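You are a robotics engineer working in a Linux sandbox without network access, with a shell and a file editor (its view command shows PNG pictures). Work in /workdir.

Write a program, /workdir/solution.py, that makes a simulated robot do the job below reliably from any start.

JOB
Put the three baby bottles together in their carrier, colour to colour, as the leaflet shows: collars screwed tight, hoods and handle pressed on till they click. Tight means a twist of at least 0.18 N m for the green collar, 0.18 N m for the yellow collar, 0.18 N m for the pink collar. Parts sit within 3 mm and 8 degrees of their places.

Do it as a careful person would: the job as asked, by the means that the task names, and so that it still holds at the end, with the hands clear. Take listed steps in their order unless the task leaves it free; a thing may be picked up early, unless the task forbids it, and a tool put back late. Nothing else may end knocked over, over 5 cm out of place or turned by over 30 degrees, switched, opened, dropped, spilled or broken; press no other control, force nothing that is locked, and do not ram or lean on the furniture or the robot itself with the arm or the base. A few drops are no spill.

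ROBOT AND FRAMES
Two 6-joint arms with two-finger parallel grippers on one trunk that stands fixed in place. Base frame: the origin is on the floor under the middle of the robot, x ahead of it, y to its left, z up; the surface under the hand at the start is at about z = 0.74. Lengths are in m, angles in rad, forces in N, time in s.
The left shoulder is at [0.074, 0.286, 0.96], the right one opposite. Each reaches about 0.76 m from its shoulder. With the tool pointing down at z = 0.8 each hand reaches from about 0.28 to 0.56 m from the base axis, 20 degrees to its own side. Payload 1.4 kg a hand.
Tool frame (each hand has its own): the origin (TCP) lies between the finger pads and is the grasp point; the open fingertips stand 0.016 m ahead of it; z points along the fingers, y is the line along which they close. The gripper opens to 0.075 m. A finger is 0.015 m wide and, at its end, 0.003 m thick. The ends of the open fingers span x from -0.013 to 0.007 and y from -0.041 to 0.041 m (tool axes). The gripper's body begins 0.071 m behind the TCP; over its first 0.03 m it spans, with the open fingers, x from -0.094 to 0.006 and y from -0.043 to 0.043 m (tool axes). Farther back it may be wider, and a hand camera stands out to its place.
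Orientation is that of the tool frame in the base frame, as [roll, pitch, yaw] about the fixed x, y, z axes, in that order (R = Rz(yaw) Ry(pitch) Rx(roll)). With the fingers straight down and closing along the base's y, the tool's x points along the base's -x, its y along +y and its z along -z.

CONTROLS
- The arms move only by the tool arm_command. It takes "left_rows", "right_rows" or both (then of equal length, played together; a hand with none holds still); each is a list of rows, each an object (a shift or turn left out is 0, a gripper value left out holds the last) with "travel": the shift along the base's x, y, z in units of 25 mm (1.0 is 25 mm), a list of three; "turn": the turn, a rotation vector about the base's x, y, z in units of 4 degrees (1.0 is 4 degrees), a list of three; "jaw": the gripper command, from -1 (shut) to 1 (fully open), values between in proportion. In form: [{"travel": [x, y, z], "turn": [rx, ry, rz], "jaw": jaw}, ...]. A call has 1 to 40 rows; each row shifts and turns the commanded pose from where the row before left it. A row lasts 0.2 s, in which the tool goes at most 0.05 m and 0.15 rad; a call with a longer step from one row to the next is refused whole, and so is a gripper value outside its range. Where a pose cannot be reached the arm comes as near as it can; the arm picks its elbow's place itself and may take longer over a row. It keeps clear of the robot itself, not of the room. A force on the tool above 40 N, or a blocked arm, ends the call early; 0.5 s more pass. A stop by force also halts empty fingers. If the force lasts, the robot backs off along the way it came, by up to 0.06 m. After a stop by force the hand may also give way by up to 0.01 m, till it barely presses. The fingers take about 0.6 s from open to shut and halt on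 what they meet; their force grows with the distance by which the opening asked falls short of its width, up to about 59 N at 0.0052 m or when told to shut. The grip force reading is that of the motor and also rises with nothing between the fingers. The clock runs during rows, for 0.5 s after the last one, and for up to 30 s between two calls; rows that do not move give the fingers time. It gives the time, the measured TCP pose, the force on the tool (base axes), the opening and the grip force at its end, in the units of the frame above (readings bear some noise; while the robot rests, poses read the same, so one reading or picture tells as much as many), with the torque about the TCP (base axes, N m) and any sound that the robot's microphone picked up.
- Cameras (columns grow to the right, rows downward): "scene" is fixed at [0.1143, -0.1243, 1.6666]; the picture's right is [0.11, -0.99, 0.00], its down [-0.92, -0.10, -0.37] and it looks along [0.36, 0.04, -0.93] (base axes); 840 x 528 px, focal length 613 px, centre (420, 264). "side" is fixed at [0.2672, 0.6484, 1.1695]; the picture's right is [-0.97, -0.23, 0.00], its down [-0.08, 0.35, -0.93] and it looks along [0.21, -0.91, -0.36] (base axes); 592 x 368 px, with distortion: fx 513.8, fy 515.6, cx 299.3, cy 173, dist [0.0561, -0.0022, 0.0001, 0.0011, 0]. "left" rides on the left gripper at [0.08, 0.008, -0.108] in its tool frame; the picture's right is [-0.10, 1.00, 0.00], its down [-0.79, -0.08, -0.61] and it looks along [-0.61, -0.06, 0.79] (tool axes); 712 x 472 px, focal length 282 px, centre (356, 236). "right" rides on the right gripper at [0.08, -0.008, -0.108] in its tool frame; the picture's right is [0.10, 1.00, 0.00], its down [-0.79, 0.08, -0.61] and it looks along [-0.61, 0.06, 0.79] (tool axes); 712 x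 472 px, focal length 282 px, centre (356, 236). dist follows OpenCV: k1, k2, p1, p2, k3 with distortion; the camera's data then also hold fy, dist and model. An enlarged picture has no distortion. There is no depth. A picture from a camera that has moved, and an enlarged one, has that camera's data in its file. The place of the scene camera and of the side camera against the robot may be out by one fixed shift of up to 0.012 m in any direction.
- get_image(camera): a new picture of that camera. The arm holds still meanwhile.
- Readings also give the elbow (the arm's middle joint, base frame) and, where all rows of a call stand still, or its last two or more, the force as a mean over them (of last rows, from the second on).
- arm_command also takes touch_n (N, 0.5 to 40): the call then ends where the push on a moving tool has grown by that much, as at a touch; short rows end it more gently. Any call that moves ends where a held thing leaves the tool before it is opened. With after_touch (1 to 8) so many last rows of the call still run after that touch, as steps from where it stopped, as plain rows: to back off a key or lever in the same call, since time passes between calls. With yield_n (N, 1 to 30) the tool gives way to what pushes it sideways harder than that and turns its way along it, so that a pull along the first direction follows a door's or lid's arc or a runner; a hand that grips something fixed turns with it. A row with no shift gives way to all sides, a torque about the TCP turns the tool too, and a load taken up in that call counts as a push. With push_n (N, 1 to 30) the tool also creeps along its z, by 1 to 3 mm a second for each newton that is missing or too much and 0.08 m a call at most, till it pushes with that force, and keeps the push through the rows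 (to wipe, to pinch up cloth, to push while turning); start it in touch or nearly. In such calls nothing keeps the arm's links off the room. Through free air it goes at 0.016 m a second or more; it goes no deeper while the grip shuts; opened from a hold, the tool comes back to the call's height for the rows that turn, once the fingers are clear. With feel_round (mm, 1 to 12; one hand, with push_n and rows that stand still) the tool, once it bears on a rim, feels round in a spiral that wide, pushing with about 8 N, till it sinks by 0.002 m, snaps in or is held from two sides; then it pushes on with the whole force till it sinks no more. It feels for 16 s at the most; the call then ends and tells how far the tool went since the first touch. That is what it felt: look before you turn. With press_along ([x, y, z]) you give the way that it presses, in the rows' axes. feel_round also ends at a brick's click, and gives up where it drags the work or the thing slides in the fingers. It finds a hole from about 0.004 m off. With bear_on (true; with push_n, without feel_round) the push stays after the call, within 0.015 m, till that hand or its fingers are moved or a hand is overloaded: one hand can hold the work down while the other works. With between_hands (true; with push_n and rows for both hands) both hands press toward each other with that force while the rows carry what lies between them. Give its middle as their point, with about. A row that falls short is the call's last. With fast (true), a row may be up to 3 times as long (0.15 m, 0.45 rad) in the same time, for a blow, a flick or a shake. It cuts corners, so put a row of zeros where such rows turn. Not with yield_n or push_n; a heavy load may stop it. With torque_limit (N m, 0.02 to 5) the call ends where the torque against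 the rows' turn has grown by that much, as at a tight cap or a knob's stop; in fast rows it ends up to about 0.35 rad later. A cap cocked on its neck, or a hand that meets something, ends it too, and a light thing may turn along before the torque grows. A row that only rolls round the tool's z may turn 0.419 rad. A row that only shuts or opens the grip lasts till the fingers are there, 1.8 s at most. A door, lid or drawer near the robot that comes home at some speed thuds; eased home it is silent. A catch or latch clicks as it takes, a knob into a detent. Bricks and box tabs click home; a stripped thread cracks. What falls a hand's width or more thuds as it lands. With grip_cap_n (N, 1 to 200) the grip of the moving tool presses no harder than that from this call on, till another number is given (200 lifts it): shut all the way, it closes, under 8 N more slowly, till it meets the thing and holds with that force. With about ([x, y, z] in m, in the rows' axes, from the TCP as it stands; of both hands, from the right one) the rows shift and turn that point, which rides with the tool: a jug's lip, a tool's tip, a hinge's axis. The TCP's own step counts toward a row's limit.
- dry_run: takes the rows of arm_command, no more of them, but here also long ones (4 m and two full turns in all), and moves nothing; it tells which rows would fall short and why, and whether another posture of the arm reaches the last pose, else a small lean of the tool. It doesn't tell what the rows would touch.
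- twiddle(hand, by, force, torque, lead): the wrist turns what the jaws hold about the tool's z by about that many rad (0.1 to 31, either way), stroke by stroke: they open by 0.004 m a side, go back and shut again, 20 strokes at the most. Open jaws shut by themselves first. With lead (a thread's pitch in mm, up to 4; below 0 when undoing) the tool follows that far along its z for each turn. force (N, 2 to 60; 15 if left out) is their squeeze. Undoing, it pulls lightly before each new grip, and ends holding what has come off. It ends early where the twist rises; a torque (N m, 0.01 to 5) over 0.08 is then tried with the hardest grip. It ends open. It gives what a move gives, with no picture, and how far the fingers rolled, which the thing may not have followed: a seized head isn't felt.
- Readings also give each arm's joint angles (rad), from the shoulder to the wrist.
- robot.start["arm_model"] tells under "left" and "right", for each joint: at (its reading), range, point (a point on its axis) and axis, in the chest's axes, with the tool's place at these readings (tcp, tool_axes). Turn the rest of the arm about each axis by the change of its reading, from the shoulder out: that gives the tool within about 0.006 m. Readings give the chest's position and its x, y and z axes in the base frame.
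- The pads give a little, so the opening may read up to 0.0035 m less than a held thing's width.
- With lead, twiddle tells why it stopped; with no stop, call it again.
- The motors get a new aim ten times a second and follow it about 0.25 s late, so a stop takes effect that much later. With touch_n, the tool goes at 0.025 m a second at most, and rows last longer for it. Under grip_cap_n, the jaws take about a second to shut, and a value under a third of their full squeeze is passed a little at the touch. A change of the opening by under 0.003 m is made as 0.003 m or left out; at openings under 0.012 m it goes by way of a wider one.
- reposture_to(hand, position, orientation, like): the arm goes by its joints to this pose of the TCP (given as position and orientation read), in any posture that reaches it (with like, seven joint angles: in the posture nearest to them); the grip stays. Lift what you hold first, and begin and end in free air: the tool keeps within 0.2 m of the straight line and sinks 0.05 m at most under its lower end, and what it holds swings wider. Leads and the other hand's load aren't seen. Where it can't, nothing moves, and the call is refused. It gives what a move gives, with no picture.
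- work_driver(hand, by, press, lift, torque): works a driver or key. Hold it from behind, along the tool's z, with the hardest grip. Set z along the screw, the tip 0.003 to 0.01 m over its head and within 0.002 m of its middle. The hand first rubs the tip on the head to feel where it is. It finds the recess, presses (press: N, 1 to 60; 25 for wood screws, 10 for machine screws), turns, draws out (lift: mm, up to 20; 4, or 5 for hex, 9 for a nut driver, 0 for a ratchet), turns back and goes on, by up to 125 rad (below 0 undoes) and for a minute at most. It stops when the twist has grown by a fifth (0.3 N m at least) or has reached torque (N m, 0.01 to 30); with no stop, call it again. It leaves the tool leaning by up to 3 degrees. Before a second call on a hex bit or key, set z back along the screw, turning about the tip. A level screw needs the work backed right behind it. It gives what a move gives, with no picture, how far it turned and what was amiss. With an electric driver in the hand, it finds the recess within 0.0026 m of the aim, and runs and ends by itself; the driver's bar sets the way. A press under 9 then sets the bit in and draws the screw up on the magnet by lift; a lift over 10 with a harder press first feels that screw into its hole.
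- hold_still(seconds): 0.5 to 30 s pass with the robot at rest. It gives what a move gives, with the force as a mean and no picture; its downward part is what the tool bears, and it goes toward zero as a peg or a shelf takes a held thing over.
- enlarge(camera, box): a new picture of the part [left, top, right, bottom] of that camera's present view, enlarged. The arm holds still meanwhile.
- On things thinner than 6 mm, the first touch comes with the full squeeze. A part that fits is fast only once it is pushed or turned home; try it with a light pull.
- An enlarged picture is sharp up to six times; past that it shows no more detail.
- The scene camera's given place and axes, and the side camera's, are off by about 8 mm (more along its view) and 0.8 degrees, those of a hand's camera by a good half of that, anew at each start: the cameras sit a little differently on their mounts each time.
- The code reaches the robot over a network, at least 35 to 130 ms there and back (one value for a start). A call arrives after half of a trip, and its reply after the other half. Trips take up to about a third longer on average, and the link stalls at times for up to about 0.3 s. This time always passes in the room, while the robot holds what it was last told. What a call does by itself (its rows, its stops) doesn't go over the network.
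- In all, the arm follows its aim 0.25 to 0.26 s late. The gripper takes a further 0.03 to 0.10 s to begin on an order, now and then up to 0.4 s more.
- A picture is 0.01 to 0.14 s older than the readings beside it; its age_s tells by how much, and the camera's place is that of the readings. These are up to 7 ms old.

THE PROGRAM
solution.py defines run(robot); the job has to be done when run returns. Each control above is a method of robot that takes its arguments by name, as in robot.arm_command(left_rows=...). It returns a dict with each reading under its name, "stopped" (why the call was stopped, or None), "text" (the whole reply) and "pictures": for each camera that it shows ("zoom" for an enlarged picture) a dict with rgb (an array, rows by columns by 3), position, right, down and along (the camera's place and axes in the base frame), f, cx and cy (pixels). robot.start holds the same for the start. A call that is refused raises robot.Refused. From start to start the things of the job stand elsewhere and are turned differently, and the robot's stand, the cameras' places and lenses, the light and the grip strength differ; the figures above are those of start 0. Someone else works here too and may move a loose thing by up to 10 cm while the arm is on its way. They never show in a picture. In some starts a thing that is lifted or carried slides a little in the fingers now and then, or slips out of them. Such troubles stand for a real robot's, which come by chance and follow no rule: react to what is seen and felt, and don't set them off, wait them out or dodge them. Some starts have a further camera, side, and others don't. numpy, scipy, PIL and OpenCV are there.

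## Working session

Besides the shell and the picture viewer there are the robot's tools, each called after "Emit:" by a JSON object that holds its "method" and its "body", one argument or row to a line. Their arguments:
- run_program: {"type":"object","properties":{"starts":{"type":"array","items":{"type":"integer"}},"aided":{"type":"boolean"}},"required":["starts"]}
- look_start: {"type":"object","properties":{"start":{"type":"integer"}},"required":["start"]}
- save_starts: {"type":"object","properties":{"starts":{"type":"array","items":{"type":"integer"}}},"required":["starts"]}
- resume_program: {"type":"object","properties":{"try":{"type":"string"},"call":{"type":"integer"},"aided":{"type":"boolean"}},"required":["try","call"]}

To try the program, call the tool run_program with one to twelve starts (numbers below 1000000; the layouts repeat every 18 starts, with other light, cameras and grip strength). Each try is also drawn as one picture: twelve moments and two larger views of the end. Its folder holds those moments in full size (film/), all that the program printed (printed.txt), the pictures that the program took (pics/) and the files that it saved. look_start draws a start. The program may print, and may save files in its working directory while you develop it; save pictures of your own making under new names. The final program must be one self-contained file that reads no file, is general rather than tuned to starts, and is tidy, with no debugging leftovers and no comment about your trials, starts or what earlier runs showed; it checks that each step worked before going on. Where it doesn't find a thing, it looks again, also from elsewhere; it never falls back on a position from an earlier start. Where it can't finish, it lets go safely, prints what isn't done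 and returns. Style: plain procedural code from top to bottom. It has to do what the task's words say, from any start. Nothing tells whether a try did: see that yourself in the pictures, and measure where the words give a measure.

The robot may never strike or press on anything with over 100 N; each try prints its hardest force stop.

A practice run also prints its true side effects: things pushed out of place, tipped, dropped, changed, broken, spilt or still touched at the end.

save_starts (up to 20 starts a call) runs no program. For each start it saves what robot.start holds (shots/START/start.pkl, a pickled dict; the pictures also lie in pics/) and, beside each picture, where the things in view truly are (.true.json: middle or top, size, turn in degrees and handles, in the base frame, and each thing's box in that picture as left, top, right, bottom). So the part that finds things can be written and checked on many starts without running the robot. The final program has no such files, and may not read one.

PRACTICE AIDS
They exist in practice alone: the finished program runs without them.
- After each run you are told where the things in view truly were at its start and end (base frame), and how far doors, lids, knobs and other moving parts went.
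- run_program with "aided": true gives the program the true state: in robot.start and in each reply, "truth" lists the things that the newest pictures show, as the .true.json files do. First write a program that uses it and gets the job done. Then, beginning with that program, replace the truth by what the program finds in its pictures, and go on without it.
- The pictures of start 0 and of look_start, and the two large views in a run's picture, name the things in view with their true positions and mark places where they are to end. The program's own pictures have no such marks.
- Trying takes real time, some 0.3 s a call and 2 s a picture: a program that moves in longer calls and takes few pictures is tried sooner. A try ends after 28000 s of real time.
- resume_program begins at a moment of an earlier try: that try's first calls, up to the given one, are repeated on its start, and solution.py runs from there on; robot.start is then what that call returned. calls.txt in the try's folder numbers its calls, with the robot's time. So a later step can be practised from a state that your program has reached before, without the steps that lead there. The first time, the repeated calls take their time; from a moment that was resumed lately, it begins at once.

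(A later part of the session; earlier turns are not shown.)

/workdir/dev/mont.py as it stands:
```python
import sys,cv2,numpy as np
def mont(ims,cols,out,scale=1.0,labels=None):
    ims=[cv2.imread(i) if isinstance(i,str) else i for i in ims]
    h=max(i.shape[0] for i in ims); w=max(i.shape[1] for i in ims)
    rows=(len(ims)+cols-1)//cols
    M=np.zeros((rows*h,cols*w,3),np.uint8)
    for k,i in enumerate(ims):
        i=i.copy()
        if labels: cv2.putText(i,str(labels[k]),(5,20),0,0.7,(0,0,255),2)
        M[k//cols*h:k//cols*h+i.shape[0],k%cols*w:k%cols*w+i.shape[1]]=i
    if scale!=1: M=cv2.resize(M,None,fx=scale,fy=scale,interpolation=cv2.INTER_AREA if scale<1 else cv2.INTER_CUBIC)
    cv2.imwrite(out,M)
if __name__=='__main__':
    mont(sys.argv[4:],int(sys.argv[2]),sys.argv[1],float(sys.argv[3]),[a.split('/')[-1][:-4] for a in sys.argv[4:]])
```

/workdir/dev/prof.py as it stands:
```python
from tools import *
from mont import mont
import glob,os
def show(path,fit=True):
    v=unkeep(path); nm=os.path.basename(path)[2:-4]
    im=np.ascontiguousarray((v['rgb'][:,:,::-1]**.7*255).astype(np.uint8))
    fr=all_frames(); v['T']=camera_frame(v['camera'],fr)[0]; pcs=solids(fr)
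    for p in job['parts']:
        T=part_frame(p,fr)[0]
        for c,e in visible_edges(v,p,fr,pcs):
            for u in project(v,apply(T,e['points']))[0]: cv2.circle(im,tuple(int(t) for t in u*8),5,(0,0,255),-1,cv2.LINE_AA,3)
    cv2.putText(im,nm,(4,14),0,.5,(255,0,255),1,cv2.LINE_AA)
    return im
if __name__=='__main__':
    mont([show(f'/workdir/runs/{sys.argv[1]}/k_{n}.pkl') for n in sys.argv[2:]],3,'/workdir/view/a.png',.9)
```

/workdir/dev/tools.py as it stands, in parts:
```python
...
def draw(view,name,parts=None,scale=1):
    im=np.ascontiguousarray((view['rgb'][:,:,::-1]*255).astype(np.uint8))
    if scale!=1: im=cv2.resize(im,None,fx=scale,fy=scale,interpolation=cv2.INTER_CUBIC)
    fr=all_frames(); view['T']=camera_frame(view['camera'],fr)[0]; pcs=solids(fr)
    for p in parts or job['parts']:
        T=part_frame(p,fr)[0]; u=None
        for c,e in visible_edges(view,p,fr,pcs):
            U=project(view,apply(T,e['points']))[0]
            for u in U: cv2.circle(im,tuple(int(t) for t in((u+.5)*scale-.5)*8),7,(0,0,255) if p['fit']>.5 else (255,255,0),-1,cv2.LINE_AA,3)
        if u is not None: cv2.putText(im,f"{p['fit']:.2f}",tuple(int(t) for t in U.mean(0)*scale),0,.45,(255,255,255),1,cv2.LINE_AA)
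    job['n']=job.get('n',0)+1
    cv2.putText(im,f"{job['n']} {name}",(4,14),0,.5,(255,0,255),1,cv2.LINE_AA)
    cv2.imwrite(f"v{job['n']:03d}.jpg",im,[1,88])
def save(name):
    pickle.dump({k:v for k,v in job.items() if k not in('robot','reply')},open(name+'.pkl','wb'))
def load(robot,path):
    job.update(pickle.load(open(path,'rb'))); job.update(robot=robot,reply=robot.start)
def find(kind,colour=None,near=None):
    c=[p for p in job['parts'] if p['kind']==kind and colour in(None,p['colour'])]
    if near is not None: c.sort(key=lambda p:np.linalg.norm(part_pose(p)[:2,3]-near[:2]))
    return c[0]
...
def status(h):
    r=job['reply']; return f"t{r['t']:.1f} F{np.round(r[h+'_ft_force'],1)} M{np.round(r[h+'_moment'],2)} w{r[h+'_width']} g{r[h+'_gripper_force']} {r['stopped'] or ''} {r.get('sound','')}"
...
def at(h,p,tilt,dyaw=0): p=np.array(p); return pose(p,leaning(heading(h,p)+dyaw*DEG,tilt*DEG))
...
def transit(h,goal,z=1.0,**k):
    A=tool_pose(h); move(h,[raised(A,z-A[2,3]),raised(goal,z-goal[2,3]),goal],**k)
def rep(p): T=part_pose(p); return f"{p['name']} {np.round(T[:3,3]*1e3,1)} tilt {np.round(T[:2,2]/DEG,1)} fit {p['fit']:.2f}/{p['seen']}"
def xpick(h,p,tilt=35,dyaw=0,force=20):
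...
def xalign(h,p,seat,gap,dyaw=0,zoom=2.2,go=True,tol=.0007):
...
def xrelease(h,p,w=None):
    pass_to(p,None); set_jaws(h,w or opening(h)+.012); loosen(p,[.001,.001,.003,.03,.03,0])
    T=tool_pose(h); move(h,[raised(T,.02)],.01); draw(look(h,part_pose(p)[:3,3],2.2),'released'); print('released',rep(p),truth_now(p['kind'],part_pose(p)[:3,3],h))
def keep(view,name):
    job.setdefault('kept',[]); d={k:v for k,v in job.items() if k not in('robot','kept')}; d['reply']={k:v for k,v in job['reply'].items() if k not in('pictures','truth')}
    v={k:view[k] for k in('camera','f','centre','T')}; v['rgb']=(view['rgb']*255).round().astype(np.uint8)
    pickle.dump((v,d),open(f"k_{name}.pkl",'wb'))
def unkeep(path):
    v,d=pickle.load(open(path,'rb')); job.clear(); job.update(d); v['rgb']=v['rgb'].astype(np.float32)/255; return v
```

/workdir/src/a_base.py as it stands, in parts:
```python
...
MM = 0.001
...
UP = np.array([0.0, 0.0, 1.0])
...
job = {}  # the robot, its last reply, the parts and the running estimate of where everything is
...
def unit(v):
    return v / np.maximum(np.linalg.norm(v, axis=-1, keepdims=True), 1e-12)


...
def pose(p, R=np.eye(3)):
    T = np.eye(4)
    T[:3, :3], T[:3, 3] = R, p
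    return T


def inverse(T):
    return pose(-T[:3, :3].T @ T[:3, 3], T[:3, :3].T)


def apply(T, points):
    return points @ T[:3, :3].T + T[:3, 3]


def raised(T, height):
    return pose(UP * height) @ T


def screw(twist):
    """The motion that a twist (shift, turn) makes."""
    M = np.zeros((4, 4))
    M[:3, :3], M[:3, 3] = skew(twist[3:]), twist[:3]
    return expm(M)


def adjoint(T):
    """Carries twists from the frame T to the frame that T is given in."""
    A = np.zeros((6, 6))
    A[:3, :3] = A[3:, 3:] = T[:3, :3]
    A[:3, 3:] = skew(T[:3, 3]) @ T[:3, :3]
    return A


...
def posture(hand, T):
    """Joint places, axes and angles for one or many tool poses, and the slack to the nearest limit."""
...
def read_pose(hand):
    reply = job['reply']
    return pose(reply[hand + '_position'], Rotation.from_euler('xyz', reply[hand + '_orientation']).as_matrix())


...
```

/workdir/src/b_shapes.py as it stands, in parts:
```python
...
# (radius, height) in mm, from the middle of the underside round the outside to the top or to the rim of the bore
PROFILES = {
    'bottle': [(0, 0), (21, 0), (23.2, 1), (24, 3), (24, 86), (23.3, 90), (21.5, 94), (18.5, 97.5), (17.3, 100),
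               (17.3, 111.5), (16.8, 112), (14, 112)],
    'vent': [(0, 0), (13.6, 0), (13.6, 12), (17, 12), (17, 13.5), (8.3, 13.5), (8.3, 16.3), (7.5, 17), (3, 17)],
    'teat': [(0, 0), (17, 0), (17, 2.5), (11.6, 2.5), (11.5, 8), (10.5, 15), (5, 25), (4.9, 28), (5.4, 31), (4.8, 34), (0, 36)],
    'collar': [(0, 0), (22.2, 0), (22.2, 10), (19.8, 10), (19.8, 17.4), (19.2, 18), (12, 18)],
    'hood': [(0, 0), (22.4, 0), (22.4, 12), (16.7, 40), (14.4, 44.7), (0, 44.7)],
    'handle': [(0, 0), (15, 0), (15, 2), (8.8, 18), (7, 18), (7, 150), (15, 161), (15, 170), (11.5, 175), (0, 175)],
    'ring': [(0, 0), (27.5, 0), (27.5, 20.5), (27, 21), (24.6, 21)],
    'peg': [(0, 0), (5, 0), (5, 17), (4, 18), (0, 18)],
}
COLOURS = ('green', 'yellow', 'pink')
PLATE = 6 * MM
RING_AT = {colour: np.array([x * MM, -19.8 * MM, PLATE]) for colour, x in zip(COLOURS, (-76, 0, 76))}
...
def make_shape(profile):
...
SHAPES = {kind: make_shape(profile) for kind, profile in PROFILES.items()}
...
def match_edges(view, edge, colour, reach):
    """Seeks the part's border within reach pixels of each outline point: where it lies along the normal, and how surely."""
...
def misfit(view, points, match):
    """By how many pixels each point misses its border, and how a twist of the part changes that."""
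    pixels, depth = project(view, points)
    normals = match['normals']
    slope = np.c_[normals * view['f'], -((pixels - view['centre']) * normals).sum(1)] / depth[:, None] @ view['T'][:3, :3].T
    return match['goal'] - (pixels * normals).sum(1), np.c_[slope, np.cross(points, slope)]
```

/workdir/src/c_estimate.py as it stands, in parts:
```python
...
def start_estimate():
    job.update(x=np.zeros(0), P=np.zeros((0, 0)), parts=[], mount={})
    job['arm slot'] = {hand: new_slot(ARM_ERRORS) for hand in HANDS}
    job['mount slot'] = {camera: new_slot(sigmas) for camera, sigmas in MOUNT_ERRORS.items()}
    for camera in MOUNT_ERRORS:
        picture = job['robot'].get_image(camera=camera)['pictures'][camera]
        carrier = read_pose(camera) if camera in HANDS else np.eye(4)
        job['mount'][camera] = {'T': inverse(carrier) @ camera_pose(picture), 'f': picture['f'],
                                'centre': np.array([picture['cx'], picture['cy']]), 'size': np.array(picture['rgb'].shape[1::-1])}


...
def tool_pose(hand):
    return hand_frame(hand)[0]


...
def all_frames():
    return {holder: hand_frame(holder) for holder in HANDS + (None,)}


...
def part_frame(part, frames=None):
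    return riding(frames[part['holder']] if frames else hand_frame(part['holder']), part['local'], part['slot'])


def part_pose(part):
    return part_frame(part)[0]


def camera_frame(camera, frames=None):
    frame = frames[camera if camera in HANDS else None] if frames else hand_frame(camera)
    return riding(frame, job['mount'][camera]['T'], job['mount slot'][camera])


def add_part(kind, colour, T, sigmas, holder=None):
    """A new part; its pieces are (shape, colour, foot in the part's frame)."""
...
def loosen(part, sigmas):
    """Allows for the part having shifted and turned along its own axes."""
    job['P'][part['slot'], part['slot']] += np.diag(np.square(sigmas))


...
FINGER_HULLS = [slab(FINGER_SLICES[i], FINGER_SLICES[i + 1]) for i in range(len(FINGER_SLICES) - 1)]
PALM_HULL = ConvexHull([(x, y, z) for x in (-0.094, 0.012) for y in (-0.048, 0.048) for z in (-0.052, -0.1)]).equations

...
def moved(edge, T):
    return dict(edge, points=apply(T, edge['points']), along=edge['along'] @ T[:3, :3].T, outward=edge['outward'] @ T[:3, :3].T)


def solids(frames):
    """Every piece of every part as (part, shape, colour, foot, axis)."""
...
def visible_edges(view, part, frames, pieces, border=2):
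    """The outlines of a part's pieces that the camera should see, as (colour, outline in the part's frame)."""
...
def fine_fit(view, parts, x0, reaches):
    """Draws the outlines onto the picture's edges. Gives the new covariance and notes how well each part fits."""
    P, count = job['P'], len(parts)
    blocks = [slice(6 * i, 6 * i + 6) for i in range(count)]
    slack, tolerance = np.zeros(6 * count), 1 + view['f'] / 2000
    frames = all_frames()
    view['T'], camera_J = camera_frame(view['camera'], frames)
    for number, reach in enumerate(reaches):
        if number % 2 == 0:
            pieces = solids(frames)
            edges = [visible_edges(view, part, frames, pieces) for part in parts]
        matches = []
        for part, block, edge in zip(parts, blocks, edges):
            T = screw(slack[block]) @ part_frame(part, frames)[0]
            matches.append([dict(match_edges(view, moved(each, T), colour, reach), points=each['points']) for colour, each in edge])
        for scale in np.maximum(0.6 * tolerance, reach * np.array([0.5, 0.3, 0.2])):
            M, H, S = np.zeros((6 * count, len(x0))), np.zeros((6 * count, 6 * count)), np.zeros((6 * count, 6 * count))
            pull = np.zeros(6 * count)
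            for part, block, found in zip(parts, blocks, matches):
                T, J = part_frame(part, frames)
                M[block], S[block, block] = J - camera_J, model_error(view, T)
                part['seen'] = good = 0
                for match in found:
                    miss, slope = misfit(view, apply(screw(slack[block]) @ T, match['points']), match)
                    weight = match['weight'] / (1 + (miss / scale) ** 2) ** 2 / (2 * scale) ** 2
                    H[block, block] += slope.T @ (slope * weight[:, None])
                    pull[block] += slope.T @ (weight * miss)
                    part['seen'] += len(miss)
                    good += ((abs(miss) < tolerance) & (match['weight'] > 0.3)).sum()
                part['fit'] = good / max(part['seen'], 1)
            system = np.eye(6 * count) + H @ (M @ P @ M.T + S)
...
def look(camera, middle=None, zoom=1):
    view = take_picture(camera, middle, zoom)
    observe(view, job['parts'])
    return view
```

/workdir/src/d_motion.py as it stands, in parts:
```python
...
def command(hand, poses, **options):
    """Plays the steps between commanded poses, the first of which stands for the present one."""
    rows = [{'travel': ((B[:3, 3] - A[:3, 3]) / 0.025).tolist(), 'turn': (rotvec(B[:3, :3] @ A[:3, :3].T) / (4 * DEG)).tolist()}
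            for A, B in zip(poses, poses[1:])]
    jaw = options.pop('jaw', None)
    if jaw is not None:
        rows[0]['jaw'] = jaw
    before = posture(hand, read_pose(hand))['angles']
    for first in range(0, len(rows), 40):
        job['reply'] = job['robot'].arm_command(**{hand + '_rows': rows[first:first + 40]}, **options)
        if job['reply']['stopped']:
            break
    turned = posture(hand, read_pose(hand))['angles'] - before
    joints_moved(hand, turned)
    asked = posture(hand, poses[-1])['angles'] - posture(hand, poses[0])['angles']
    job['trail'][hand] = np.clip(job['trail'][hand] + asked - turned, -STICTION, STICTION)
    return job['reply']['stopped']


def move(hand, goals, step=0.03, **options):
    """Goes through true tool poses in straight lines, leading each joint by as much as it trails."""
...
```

View /workdir/view/a.png

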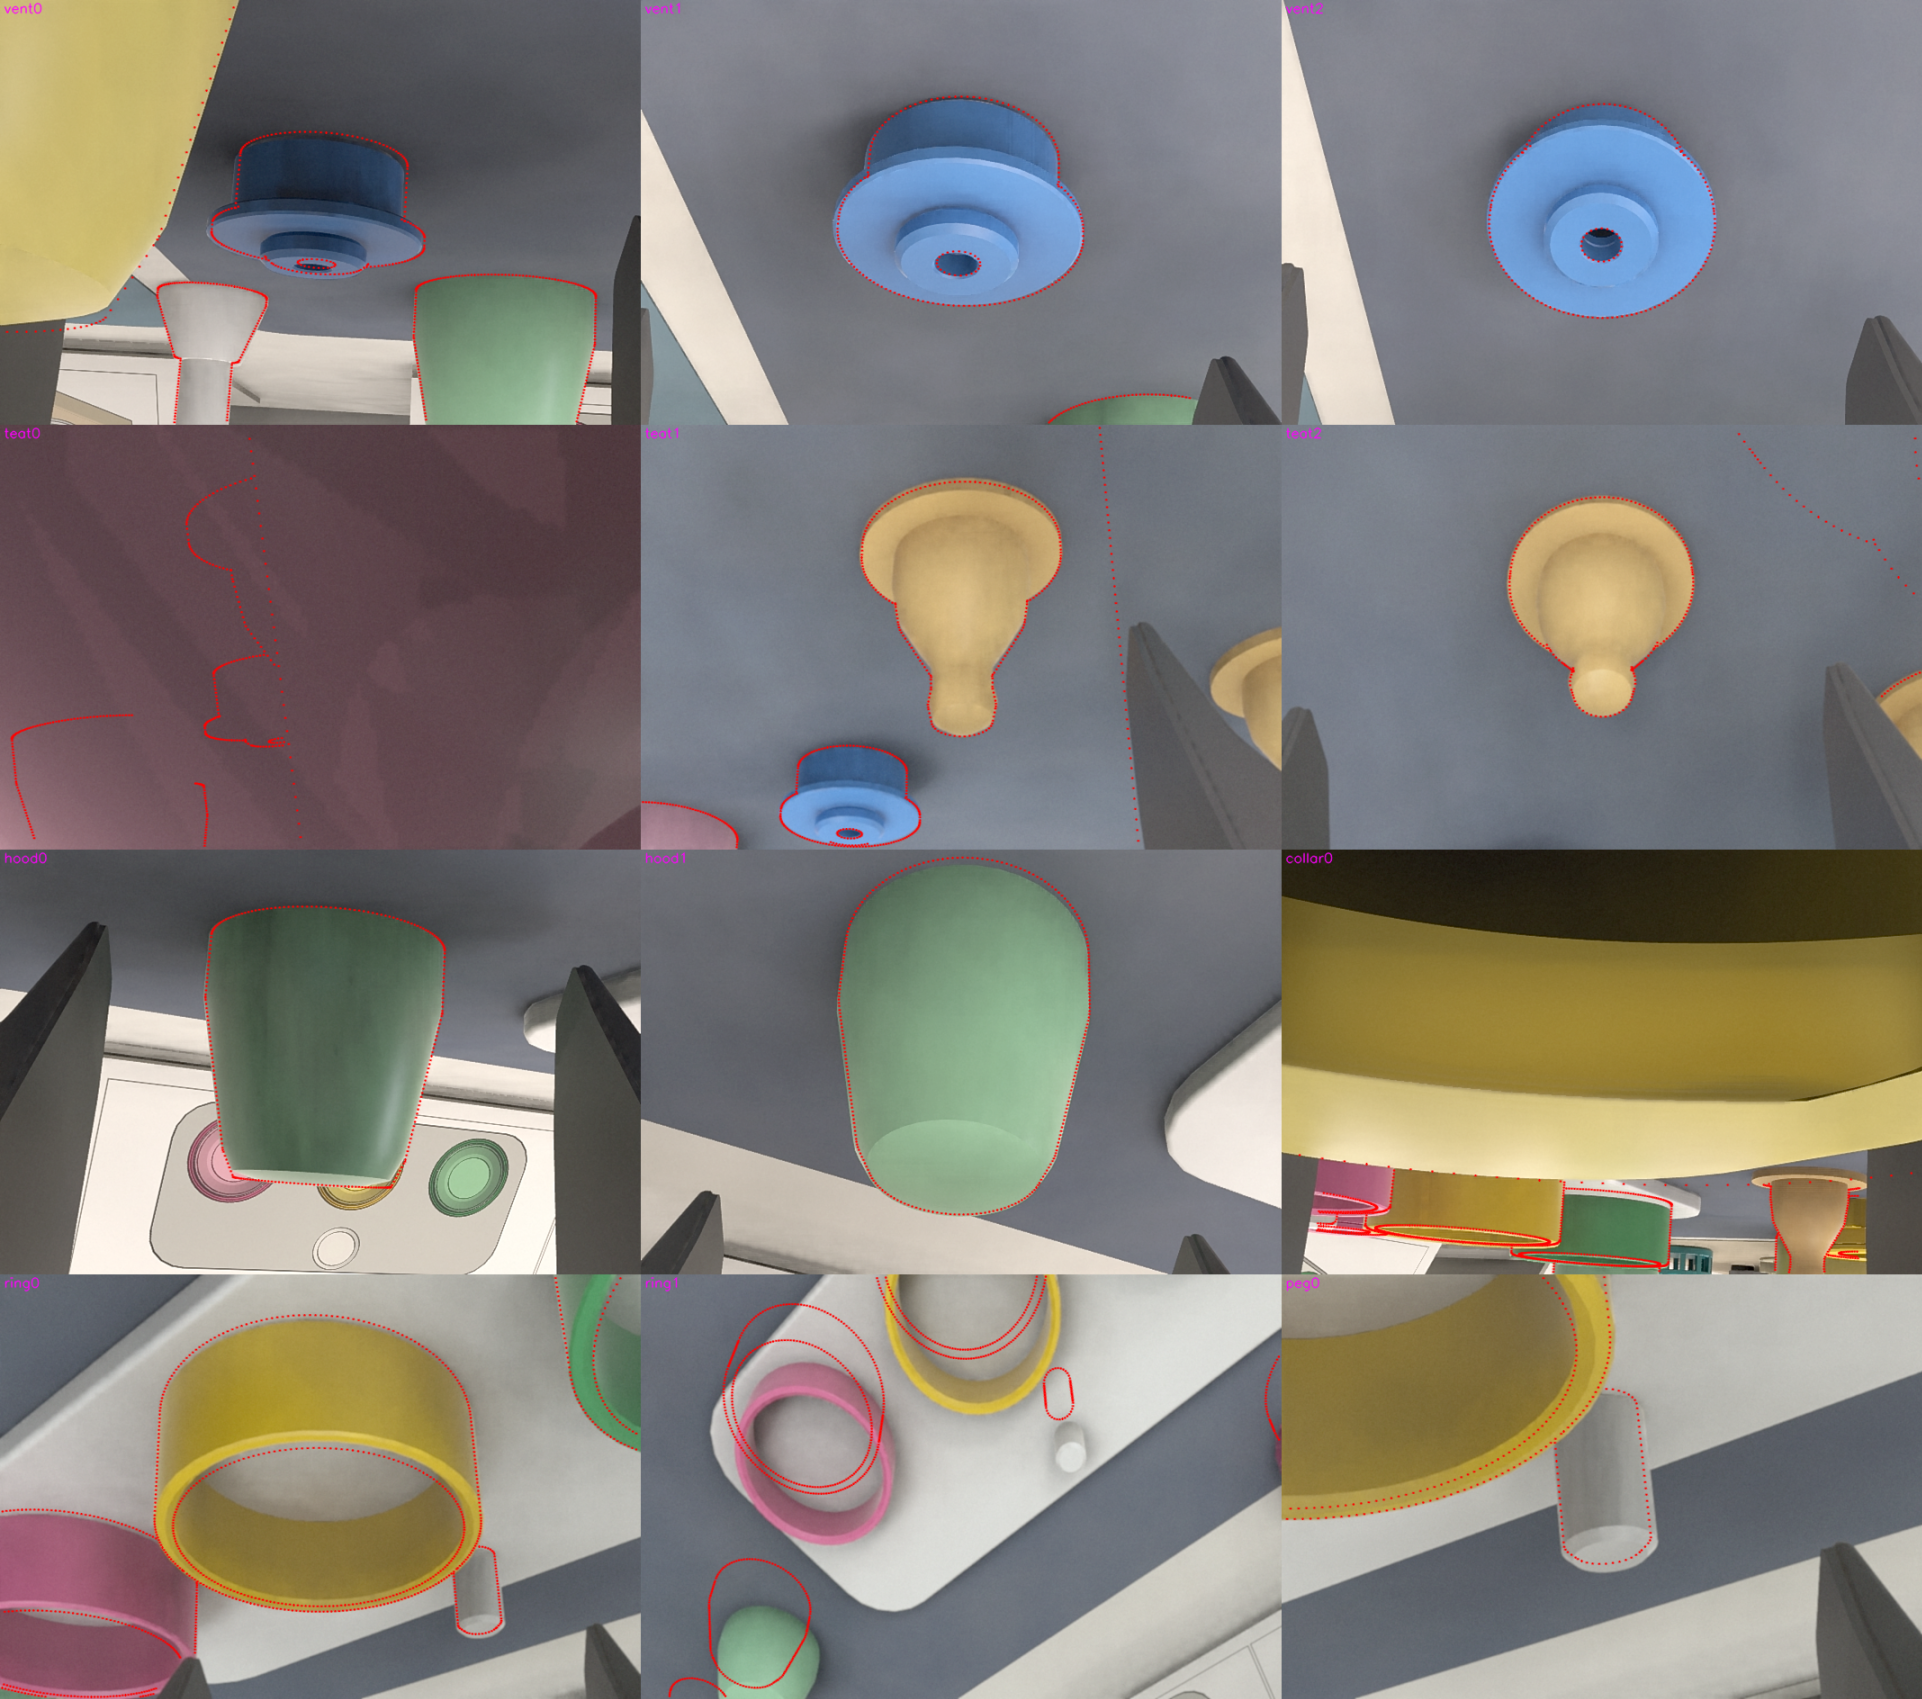

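```bash
cd /workdir/dev; python3 - <<'E'
from tools import *
for n in ('teat2','bottle0','bottle2','ring0','ring1'):
    v=unkeep(f'../runs/010_start14/k_{n}.pkl'); h='left'
    print(n,job['x'][job['arm slot'][h]]*1e3,posture(h,read_pose(h))['angles'],job['reply']['left_joint angles'],job['reply']['text'][:200].replace('\n',' '))
E
ls ../runs/010_start14/pics | tail -12; python3 prof.py 010_start14 bottle0top bottle0low bottle1top bottle2top handle0top handle0low handle0 handle1low collar1
```

```text
teat2 [ -3.08   5.16   4.56  11.86  43.7  -11.63   0.    -0.32   0.07   9.85  -0.35   0.    -0.31  -0.5    0.44   1.06   1.26   0.28   3.7   -3.77   1.45   4.86  -8.58   0.  ] [-0.69  0.36  2.13  0.54 -0.11  0.4 ] [0.693, 0.361, 0.0, 2.128, 0.541, 1.461, -0.4] t: 79.3 left_position: [0.2872, 0.1099, 0.8046] left_orientation: [-3.084, 0.145, 2.047] left_ft_force: [-0.8, 3.4, 2.3] left_moment: [-0.01, 0.13, -0.01] left_width: 0.075 left_gripper_force: 0.1 lef
bottle0 [ -5.36   2.32  10.89  11.3   43.35 -13.09   0.    -0.06   0.39   7.52   0.76   0.    -2.52  -0.43   0.22  -0.69  -1.57  -0.1    5.41  -4.44   0.73   2.02 -14.43   0.  ] [-0.14  0.11  2.61 -0.27  0.15 -0.26] [0.136, 0.11, 0.0, 2.609, -0.274, 1.717, 0.262] t: 85.2 left_position: [0.384, 0.2687, 0.812] left_orientation: [-3.065, 0.705, -2.933] left_ft_force: [-0.6, 0.2, 3.3] left_moment: [0.0, 0.11, -0.05] left_width: 0.075 left_gripper_force: 0.0 left_j
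bottle2 [ -6.46   3.99  10.49  11.37  44.2  -12.98   0.     0.37  -0.22   9.76   1.3    0.    -2.71   0.78   0.11  -0.64  -0.22   1.21   4.95  -4.     0.72   0.12 -15.59   0.  ] [-0.04  0.41  1.71  0.89 -0.01 -0.21] [0.038, 0.415, 0.0, 1.707, 0.89, 1.56, 0.211] t: 91.8 left_position: [0.414, 0.2754, 0.8806] left_orientation: [-3.105, 0.124, -2.967] left_ft_force: [0.0, -0.7, 2.7] left_moment: [0.05, 0.09, 0.06] left_width: 0.075 left_gripper_force: 0.0 left_
ring0 [ -5.78   4.75  10.29  11.72  44.05 -12.89   0.     0.5   -0.33  10.15   1.21   0.     0.82   0.71   0.41   0.07   0.55   0.01   4.84  -4.04   0.67  -0.12 -16.59   0.  ] [-0.54  0.67  1.77  0.07 -0.05  0.01] [0.539, 0.672, 0.0, 1.77, 0.072, 1.524, -0.01] t: 96.9 left_position: [0.4795, 0.0403, 0.7974] left_orientation: [-3.101, 0.629, 2.59] left_ft_force: [0.6, 0.3, 1.8] left_moment: [0.05, 0.07, -0.02] left_width: 0.075 left_gripper_force: 0.1 left_j
ring1 [ -5.78   4.75  10.29  11.72  44.05 -12.89   0.     0.5   -0.33  10.15   1.21   0.     0.7    0.27   0.05   0.01   0.46   0.     4.84  -4.04   0.67  -0.12 -16.59   0.  ] [-0.53  0.94  0.37  1.46 -0.06  0.03] [0.532, 0.951, 0.0, 0.351, 1.471, 1.513, -0.026] t: 100.2 left_position: [0.4871, 0.0389, 0.9965] left_orientation: [-3.094, 0.37, 2.582] left_ft_force: [-5.8, 2.1, -2.9] left_moment: [-0.14, -0.33, 0.07] left_width: 0.075 left_gripper_force: 0.0 le
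096_zoom.json
096_zoom.png
097_zoom.json
097_zoom.png
099_left.json
099_left.png
100_zoom.json
100_zoom.png
101_zoom.json
101_zoom.png
102_zoom.json
102_zoom.png
```

View /workdir/view/a.png

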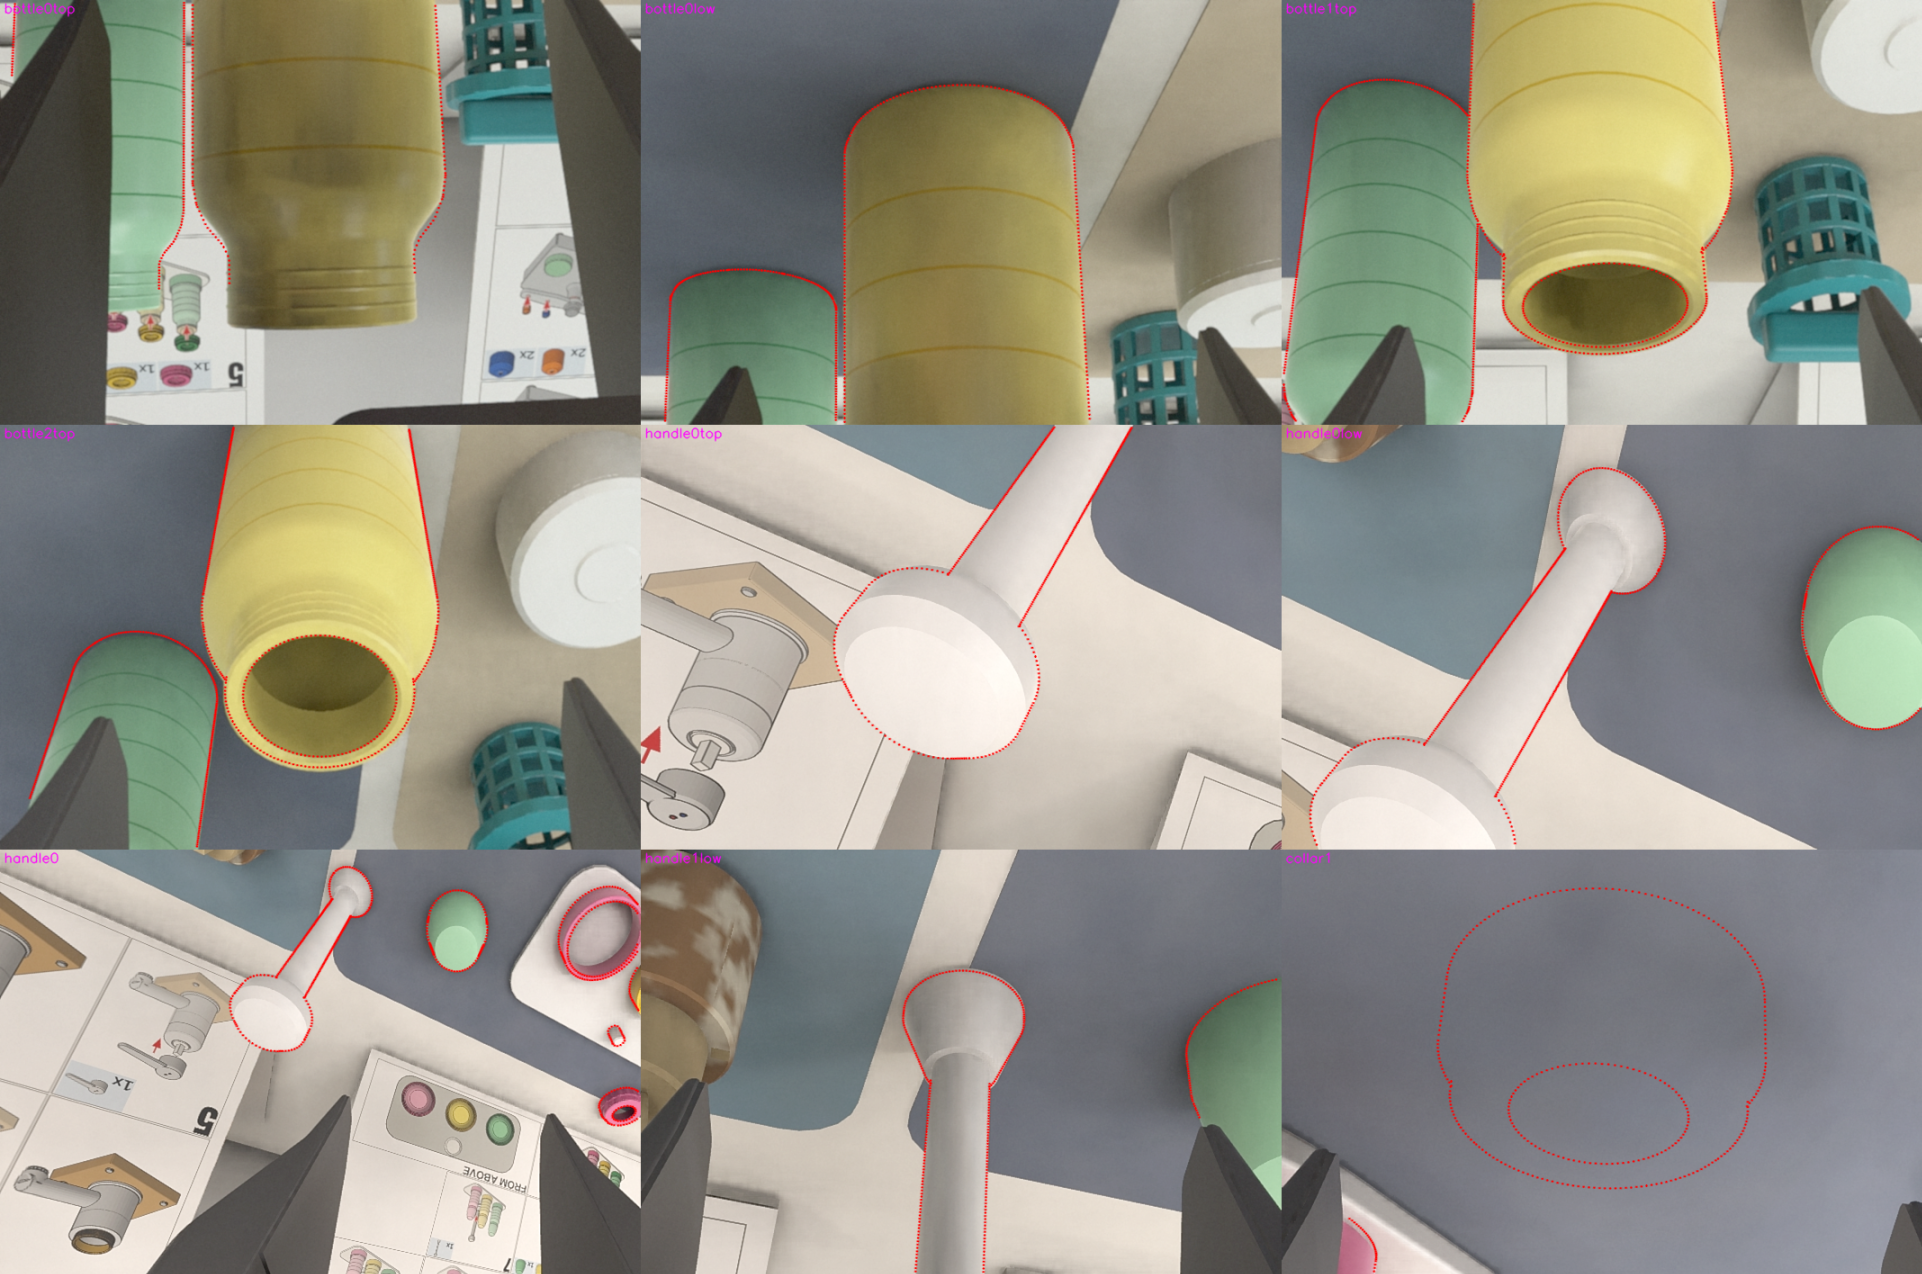

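```bash
cd /workdir; python3 - <<'E'
import re
s=open('src/b_shapes.py').read()
s=s.replace("[(0, 0), (13.6, 0), (13.6, 12), (17, 12), (17, 13.5), (8.3, 13.5), (8.3, 16.3), (7.5, 17), (3, 17)]","[(0, 0), (13, 0), (13.7, 0.8), (13.7, 11), (17, 11), (17, 13), (8.3, 13), (8.3, 16.2), (7.5, 17), (3, 17)]")
s=s.replace("[(0, 0), (27.5, 0), (27.5, 20.5), (27, 21), (24.6, 21)]","[(0, 0), (27.5, 0), (27.5, 19.5), (27, 20), (25.5, 20)]").replace("[(0, 0), (5, 0), (5, 17), (4, 18), (0, 18)]","[(0, 0), (5.5, 0), (5.5, 17), (4.5, 18), (0, 18)]").replace("PLATE = 6 *","PLATE = 7 *")
open('src/b_shapes.py','w').write(s)
s=open('src/c_estimate.py').read()
s=s.replace("for x in (-0.094, 0.012) for y in (-0.048, 0.048) for z in (-0.052, -0.1)","for x in (-0.094, 0.009) for y in (-0.048, 0.048) for z in (-0.056, -0.1)")
open('src/c_estimate.py','w').write(s)
E
cat > dev/bundle.py <<'E'
from tools import *
import glob,b_shapes,c_estimate
from mont import mont
def gather(paths,kind,maxres=.00022):
    obs=[]
    for path in paths:
        v=unkeep(path); fr=all_frames(); v['T']=camera_frame(v['camera'],fr)[0]
        for p in job['parts']:
            if p['kind']=='carrier': p['pieces']=add_part('carrier','white',np.eye(4),[])['pieces']
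        fr=all_frames()
        for p in job['parts']:
            T=part_frame(p,fr)[0]
            for pc in p['pieces']:
                if pc[0]!=kind: continue
                foot=apply(T,pc[2]); d=np.linalg.norm(foot+T[:3,2]*SHAPES[kind]['height']/2-v['T'][:3,3])
                if d/v['f']>maxres or d<.08: continue
                e=visible_edges(v,dict(p,pieces=[pc]),fr,solids(fr))
                if e and len(e[0][1]['points'])>40: obs.append({'v':v,'job':dict(job),'p':p,'pc':pc,'s':np.zeros(6),'path':path,'T':T@pose(pc[2])})
    return obs
def refine(paths,kind,show=True,fix=()):
    obs=gather(paths,kind); P0=np.array(PROFILES[kind],float); P=P0.copy(); n=P.size
    for it,reach in enumerate((10,8,6,5,4,3,3)):
        SHAPES[kind].update(make_shape(P))
        for o in obs:
            job.clear(); job.update(o['job']); fr=all_frames(); v=o['v']; T=o['T']@screw(o['s'])
            part=dict(o['p'],pieces=[(kind,o['pc'][1],np.zeros(3))],holder=None,local=T@inverse(screw(job['x'][o['p']['slot']])))
            pcs=[q for q in solids(fr) if not(q[0] is o['p'] and q[1] is SHAPES[kind] and q[2]==o['pc'][1])]
            e=visible_edges(v,part,fr,pcs)
            if not e: o['m']=None; continue
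            e=e[0][1]; o['m']=match_edges(v,moved(e,T),o['pc'][1],reach); X=e['points']; rz=np.c_[np.hypot(X[:,0],X[:,1]),X[:,2]]/MM
            d=np.diff(P,axis=0); t=np.clip(((rz[:,None]-P[:-1])*d).sum(2)/(d*d).sum(1),0,1); i=np.linalg.norm(P[:-1]+t[...,None]*d-rz[:,None],axis=2).argmin(1); t=t[np.arange(len(i)),i]
            W=np.zeros((len(i),len(P))); W[np.arange(len(i)),i]=1-t; W[np.arange(len(i)),i+1]+=t; o['W']=W; o['e']=unit(X*[1,1,0])
        for sc in np.maximum(.8,reach*np.array([.5,.3,.2])):
            N=n+6*len(obs); H=np.zeros((N,N)); G=np.zeros(N); sg=np.full(P.shape,.6); sg[0]=1e-3; sg[1,1]=1e-3; sg[P0[:,0]==0,0]=1e-3; sg[P0[:,1]==P0[:,1].max(),1]=.15
            for k in fix: sg[k]=1e-3
            H[:n,:n]=np.diag(1/sg.ravel()**2); G[:n]=((P0-P)/sg**2).ravel()
            for j in range(len(P)-1):
                for c in(0,1):
                    if P0[j,c]==P0[j+1,c]:
                        r=np.zeros(N); r[2*j+c]=1; r[2*j+2+c]=-1; H+=np.outer(r,r)*1e4; G-=r*1e4*(P[j,c]-P[j+1,c])
            for k,o in enumerate(obs):
                ix=np.arange(n+6*k,n+6*k+6); ps=np.array([.001,.001,.0007,.005,.005,1e-5]); H[ix,ix]+=1/ps**2; G[ix]-=o['s']/ps**2
                if o['m'] is None: continue
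                T=o['T']@screw(o['s']); rz=o['W']@P*MM; X=apply(T,o['e']*rz[:,:1]+UP*rz[:,1:])
                miss,sl=misfit(o['v'],X,o['m']); g=sl[:,:3]@T[:3,:3]
                Jp=(o['W'][:,:,None]*np.c_[(g*o['e']).sum(1),g[:,2]][:,None,:]).reshape(len(X),-1)*MM
                J=np.c_[Jp,sl@adjoint(T)]; w=o['m']['weight']/(1+(miss/sc)**2)**2/(2*sc)**2
                ix=np.r_[0:n,ix]; H[np.ix_(ix,ix)]+=J.T@(J*w[:,None]); G[ix]+=J.T@(w*miss); o['fit']=((abs(miss)<1.4)&(o['m']['weight']>.3)).mean(); o['X']=X; o['miss']=miss
            x=np.linalg.solve(H,G); P=P+x[:n].reshape(-1,2)
            for k,o in enumerate(obs): o['s']=o['s']+x[n+6*k:n+6*k+6]
        if it==4: obs=[o for o in obs if o['m'] is not None and o['fit']>.4]
    print(kind,len(obs),[(round(float(a),1),round(float(b),1)) for a,b in P]); print('   fits',np.round([o['fit'] for o in obs],2)[:20],'mean shift',np.mean([o['s'] for o in obs],0)[:3]*1e3,'depth',np.mean([(o['T'][:3,:3]@o['s'][:3])@unit(o['T'][:3,3]-o['v']['T'][:3,3]) for o in obs])*1e3)
    return obs
if __name__=='__main__':
    paths=[p for g in sys.argv[1].split(',') for p in sorted(glob.glob(f'/workdir/runs/{g}')) if not any(b in p for b in('k_ring1','k_ringb1','k_peg1','k_teat0','k_collar0'))]
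    for kind in sys.argv[2:]: refine(paths,kind)
E
cd dev; time python3 bundle.py '010_start14/k_*' vent teat bottle hood ring peg handle 2>&1 | tail -20
```

```text
vent 2 [(0.0, -0.0), (13.1, -0.0), (13.8, 0.7), (13.8, 11.1), (17.3, 11.1), (17.3, 13.0), (8.3, 13.0), (8.3, 16.2), (7.5, 17.0), (3.0, 17.0)]
   fits [0.99 0.96] mean shift [-0.12 -0.23  0.1 ] depth -0.13141530368750542
teat 2 [(0.0, 0.0), (17.2, 0.0), (17.2, 2.6), (11.6, 2.6), (11.9, 8.1), (10.6, 14.5), (4.9, 24.6), (4.9, 28.0), (5.5, 31.0), (4.8, 34.0), (0.0, 36.0)]
   fits [0.97 0.95] mean shift [-0.15  0.1  -0.13] depth -0.04427846535804025
bottle 6 [(0.0, 0.0), (21.0, 0.0), (23.3, 1.1), (24.1, 3.5), (24.1, 86.3), (23.2, 90.8), (21.2, 93.8), (18.6, 97.5), (17.6, 100.0), (17.6, 111.4), (17.5, 112.0), (14.1, 111.9)]
   fits [0.93 0.64 0.87 0.93 0.88 0.95] mean shift [ 0.2  -0.06 -0.02] depth 0.09187666222404443
hood 3 [(0.0, 0.0), (22.7, 0.0), (22.7, 12.3), (17.1, 39.9), (13.8, 44.7), (0.0, 44.7)]
   fits [0.39 0.88 1.  ] mean shift [0.69 0.08 0.16] depth 0.4339574347782221
ring 5 [(0.0, 0.0), (27.6, 0.0), (27.6, 19.7), (27.2, 19.9), (26.0, 19.9)]
   fits [0.94 0.48 0.83 0.77 0.91] mean shift [-0.06  0.14  0.01] depth 0.07075672630120924
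peg 2 [(0.0, 0.0), (5.6, 0.0), (5.6, 16.8), (4.4, 18.0), (0.0, 18.0)]
   fits [0.65 0.66] mean shift [-0.16  0.08 -0.04] depth 0.018885884558507395
handle 1 [(0.0, -0.0), (15.1, -0.0), (15.1, 2.0), (9.4, 18.2), (7.1, 18.2), (7.1, 150.0), (15.0, 161.0), (15.0, 170.0), (11.5, 175.0), (0.0, 175.0)]
   fits [0.73] mean shift [-0.56 -0.13 -0.15] depth -0.3025104153455373
real	0m2.934s
user	0m5.411s
sys	0m0.183s
```

```bash
cd /workdir; python3 - <<'E'
import re
s=open('src/b_shapes.py').read()
a=s.index('PROFILES = {'); b=s.index('COLOURS =')
s=s[:a]+'''PROFILES = {
    'bottle': [(0, 0), (21, 0), (23.3, 1.1), (24.1, 3.5), (24.1, 86.3), (23.2, 90.8), (21.2, 93.8), (18.6, 97.5), (17.6, 100),
               (17.6, 112), (14.1, 112)],
    'vent': [(0, 0), (13.1, 0), (13.8, 0.7), (13.8, 11), (17.3, 11), (17.3, 13), (8.3, 13), (8.3, 16.2), (7.5, 17), (3, 17)],
    'teat': [(0, 0), (17.2, 0), (17.2, 2.6), (11.8, 2.6), (11.8, 8.1), (10.6, 14.5), (4.9, 24.6), (4.9, 28), (5.5, 31),
             (4.8, 34), (0, 36)],
    'collar': [(0, 0), (22.2, 0), (22.2, 10), (19.8, 10), (19.8, 17.4), (19.2, 18), (12, 18)],
    'hood': [(0, 0), (22.6, 0), (22.6, 12.3), (17.1, 39.9), (13.8, 44.7), (0, 44.7)],
    'handle': [(0, 0), (15.1, 0), (15.1, 2), (9.4, 18.2), (7.1, 18.2), (7.1, 150), (15, 161), (15, 170), (11.5, 175), (0, 175)],
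    'ring': [(0, 0), (27.6, 0), (27.6, 19.6), (27.2, 20), (26, 20)],
    'peg': [(0, 0), (5.6, 0), (5.6, 16.8), (4.4, 18), (0, 18)],
}
'''+s[b:]
open('src/b_shapes.py','w').write(s)
s=open('src/c_estimate.py').read()
s=s.replace("slack, tolerance = np.zeros(6 * count), 1 + view['f'] / 2000","slack = np.zeros(6 * count)")
s=s.replace("for scale in np.maximum(0.6 * tolerance, reach * np.array([0.5, 0.3, 0.2])):","for spread in reach * np.array([0.5, 0.3, 0.2]):")
s=s.replace("""                part['seen'] = good = 0
""","""                tolerance = 1 + 0.2 * MM * view['f'] / np.linalg.norm(T[:3, 3] - view['T'][:3, 3])
                scale = max(spread, 0.6 * tolerance)
                part['seen'] = good = 0
""")
open('src/c_estimate.py','w').write(s)
s=open('src/d_motion.py').read()
s=s.replace("""    return job['reply']['stopped']
""","""    if 'log' in job: job['log'].append((hand, asked, turned, read_pose(hand), {k: v for k, v in job['reply'].items() if k not in ('pictures', 'truth')}))  # DEV
    return job['reply']['stopped']
""")
open('src/d_motion.py','w').write(s)
s=open('dev/tools.py').read()
s=s.replace("""    cv2.imwrite(f"v{job['n']:03d}.jpg",im,[1,88])""","""    cv2.imwrite(f"v{job['n']:03d}.jpg",im,[1,88])
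    if view['f']>400 and view['camera']!='scene': keep(view,f"{job['n']:03d}")""").replace("if k not in('robot','kept')","if k not in('robot','kept','log')")
s+='''
def torques(h):
    r=job['reply']; T=read_pose(h); a=posture(h,T); J=np.c_[np.cross(a['axes'],T[:3,3]-a['points']),a['axes']]
    return J@np.r_[r[h+'_ft_force'],r[h+'_moment']]
def merge(base,p,z):
    base['pieces'].append((p['kind'],p['colour'],UP*z)); job['parts']=[q for q in job['parts'] if q is not p]
'''
open('dev/tools.py','w').write(s)
E
cat > solution.py <<'E'
import sys; sys.path.insert(0,'/workdir/dev')
from tools import *
def run(robot):
    load(robot,'/workdir/runs/009_start14/s3.pkl'); job['log']=[]
    h='left'; b=find('bottle','green'); v=find('vent',near=np.array([.46,.12])); merge(b,v,.101); loosen(b,[.001,.001,.002,.02,.02,0]); loosen(find('bottle','yellow'),[.001,.001,.002,.02,.02,0])
    move(h,[raised(tool_pose(h),.03)]); draw(look(h),'a'); draw(look(h,part_pose(b)[:3,3]+UP*.1,2.5),'b'); print(rep(b))
    t=find('teat',near=np.array([.38,.104])); xpick(h,t,30,dyaw=-22)
    seat=lambda: apply(part_pose(b),UP*.114)
    g=xalign(h,t,seat,.008)
    for d in (.004,.001):
        move(h,[g(d)],.004); print(d,(part_pose(t)[:3,3]-seat())*1e3,status(h)); loosen(t,[.0005,.0005,.001,.03,.03,0]); draw(look(h,seat()+UP*.015,3),'in'); print('   ',(part_pose(t)[:3,3]-seat())*1e3,rep(t))
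    xrelease(h,t); merge(b,t,.114); save('s1'); print('SAVED',job['reply']['t'])
    transit(h,at(h,[.3,.42,1.05],20),z=1.0)
    h='right'; c=find('collar','green'); xpick(h,c,30,dyaw=-20)
    seat=lambda: apply(part_pose(b),UP*.112)
    save('s2'); print('SAVED',job['reply']['t'])
E
```

```text
(no output)
```

Emit:
{"method": "resume_program", "body": {
  "try": "009_start14",
  "call": 111,
  "aided": true
}}

```text
start 14: the program ran to its end; ended at 149 s after 41 calls; force stops 0; side effects: bb collar green is still touched; picture: runs/011_start14/film.png
truly, at the start (base frame, m): bottle carrier middle [0.482, 0.045, 0.753], turned -90.0 degrees; green baby bottle middle [0.507, 0.219, 0.796], turned -77.0 degrees; vent insert middle [0.314, 0.021, 0.749], turned 17.0 degrees; bottle teat middle [0.299, 0.11, 0.758], turned 38.0 degrees; yellow baby bottle middle [0.42, 0.273, 0.796], turned -113.0 degrees; vent insert middle [0.217, 0.057, 0.749], turned 160.0 degrees; bottle teat middle [0.285, 0.287, 0.758], turned 87.0 degrees; pink baby bottle middle [0.295, 0.196, 0.796], turned -144.0 degrees; vent insert middle [0.414, -0.161, 0.749], turned -56.0 degrees; bottle teat middle [0.38, 0.104, 0.758], turned 17.0 degrees; green collar middle [0.366, -0.057, 0.749], turned 76.0 degrees; green hood middle [0.51, -0.124, 0.763], turned 103.0 degrees; yellow collar middle [0.376, 0.173, 0.749], turned 90.0 degrees; yellow hood middle [0.306, -0.174, 0.763], turned 180.0 degrees; pink collar middle [0.584, 0.127, 0.749], turned 86.0 degrees; pink hood middle [0.279, -0.042, 0.763], turned -74.0 degrees
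truly, at the end (base frame, m): bottle carrier middle [0.482, 0.045, 0.753], turned -90.0 degrees; green baby bottle middle [0.463, 0.121, 0.803], turned -90.0 degrees; vent insert middle [0.463, 0.121, 0.857], turned 46.0 degrees; bottle teat middle [0.299, 0.11, 0.758], turned 38.0 degrees; yellow baby bottle middle [0.463, 0.045, 0.803], turned -140.0 degrees; vent insert middle [0.217, 0.057, 0.749], turned 160.0 degrees; bottle teat middle [0.285, 0.287, 0.758], turned 87.0 degrees; pink baby bottle middle [0.288, 0.182, 0.796], turned -145.0 degrees; vent insert middle [0.414, -0.161, 0.749], turned -56.0 degrees; bottle teat middle [0.467, 0.117, 0.882], turned 49.0 degrees; green collar middle [0.369, -0.052, 0.775], turned 76.0 degrees; green hood middle [0.51, -0.124, 0.763], turned 103.0 degrees; yellow collar middle [0.376, 0.173, 0.749], turned 90.0 degrees; yellow hood middle [0.306, -0.174, 0.763], turned 180.0 degrees; pink collar middle [0.584, 0.127, 0.749], turned 86.0 degrees; pink hood middle [0.279, -0.042, 0.763], turned -74.0 degrees
green bottle [463.8 121.3 746.2] tilt [ 0.2 -0.3] fit 0.70/372
grasp miss [0.58 0.35 2.41] t114.8 F[-2.   1.4  2.3] M[ 0.07  0.01 -0.01] w0.0522 g0.0  
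shut t116.7 F[-4.2  2.1  2.2] M[-0.03 -0.05  0.1 ] w0.0274 g16.9  
held amber teat [380.5 103.6 740.9] tilt [-0.1 -0. ] fit 0.00/0 in tool [ 7.47 -0.52 20.06] t117.9 F[-1.4 -0.5  0.6] M[ 0.   -0.02  0.  ] w0.0186 g18.1 stopped in row 1 (left hand): the held thing left the tool; the commanded pose is now the measured one 
  off [ 0.93  2.72 -2.19] [-0.01  0.1 ]
  off [-0.44  0.95 -2.65] [ 0.28 -0.02]
  off [-1.26  1.41 -2.64] [ 0.35 -0.34]
  off [ 0.31 -0.32  1.08] [-0.12  0.  ]
0.004 [ 0.69 -1.58  5.11] t128.2 F[0.5 0.  1.1] M[0.04 0.09 0.  ] w0.0184 g17.9  
    [ 1.11 -1.75  5.75] amber teat [465.  118.9 866.1] tilt [-0.7  0.3] fit 0.43/162
0.001 [ 1.18 -0.6   4.31] t129.5 F[-3.5  0.9  2.9] M[0.06 0.08 0.01] w0.0184 g18.5  
    [ 0.97 -1.72  4.93] amber teat [464.9 118.9 865.3] tilt [-0.5  0.3] fit 0.44/163
released amber teat [464.8 119.2 863.5] tilt [ 6.8 -7. ] fit 0.93/201 {'name': 'bottle teat', 'centre': [0.467, 0.117, 0.882], 'yaw': 49.0, 'tilt': 10, 'foot_top_z': [0.861, 0.902]}
SAVED 132.0
grasp miss [0.15 0.05 0.9 ] t145.6 F[-3.  -2.3  2.1] M[-0.07  0.01 -0.04] w0.0621 g0.0  
shut t147.4 F[-3.1 -1.4  1. ] M[-0.01 -0.03 -0.06] w0.0437 g18.5  
held green collar [368.9 -51.7 765.5] tilt [-0.5 -0.3] fit 0.81/298 in tool [ 9.8   0.05 17.89] t148.5 F[-0.5 -0.6 -3.9] M[-0.01 -0.09  0.03] w0.0437 g19.2  
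SAVED 148.5
```

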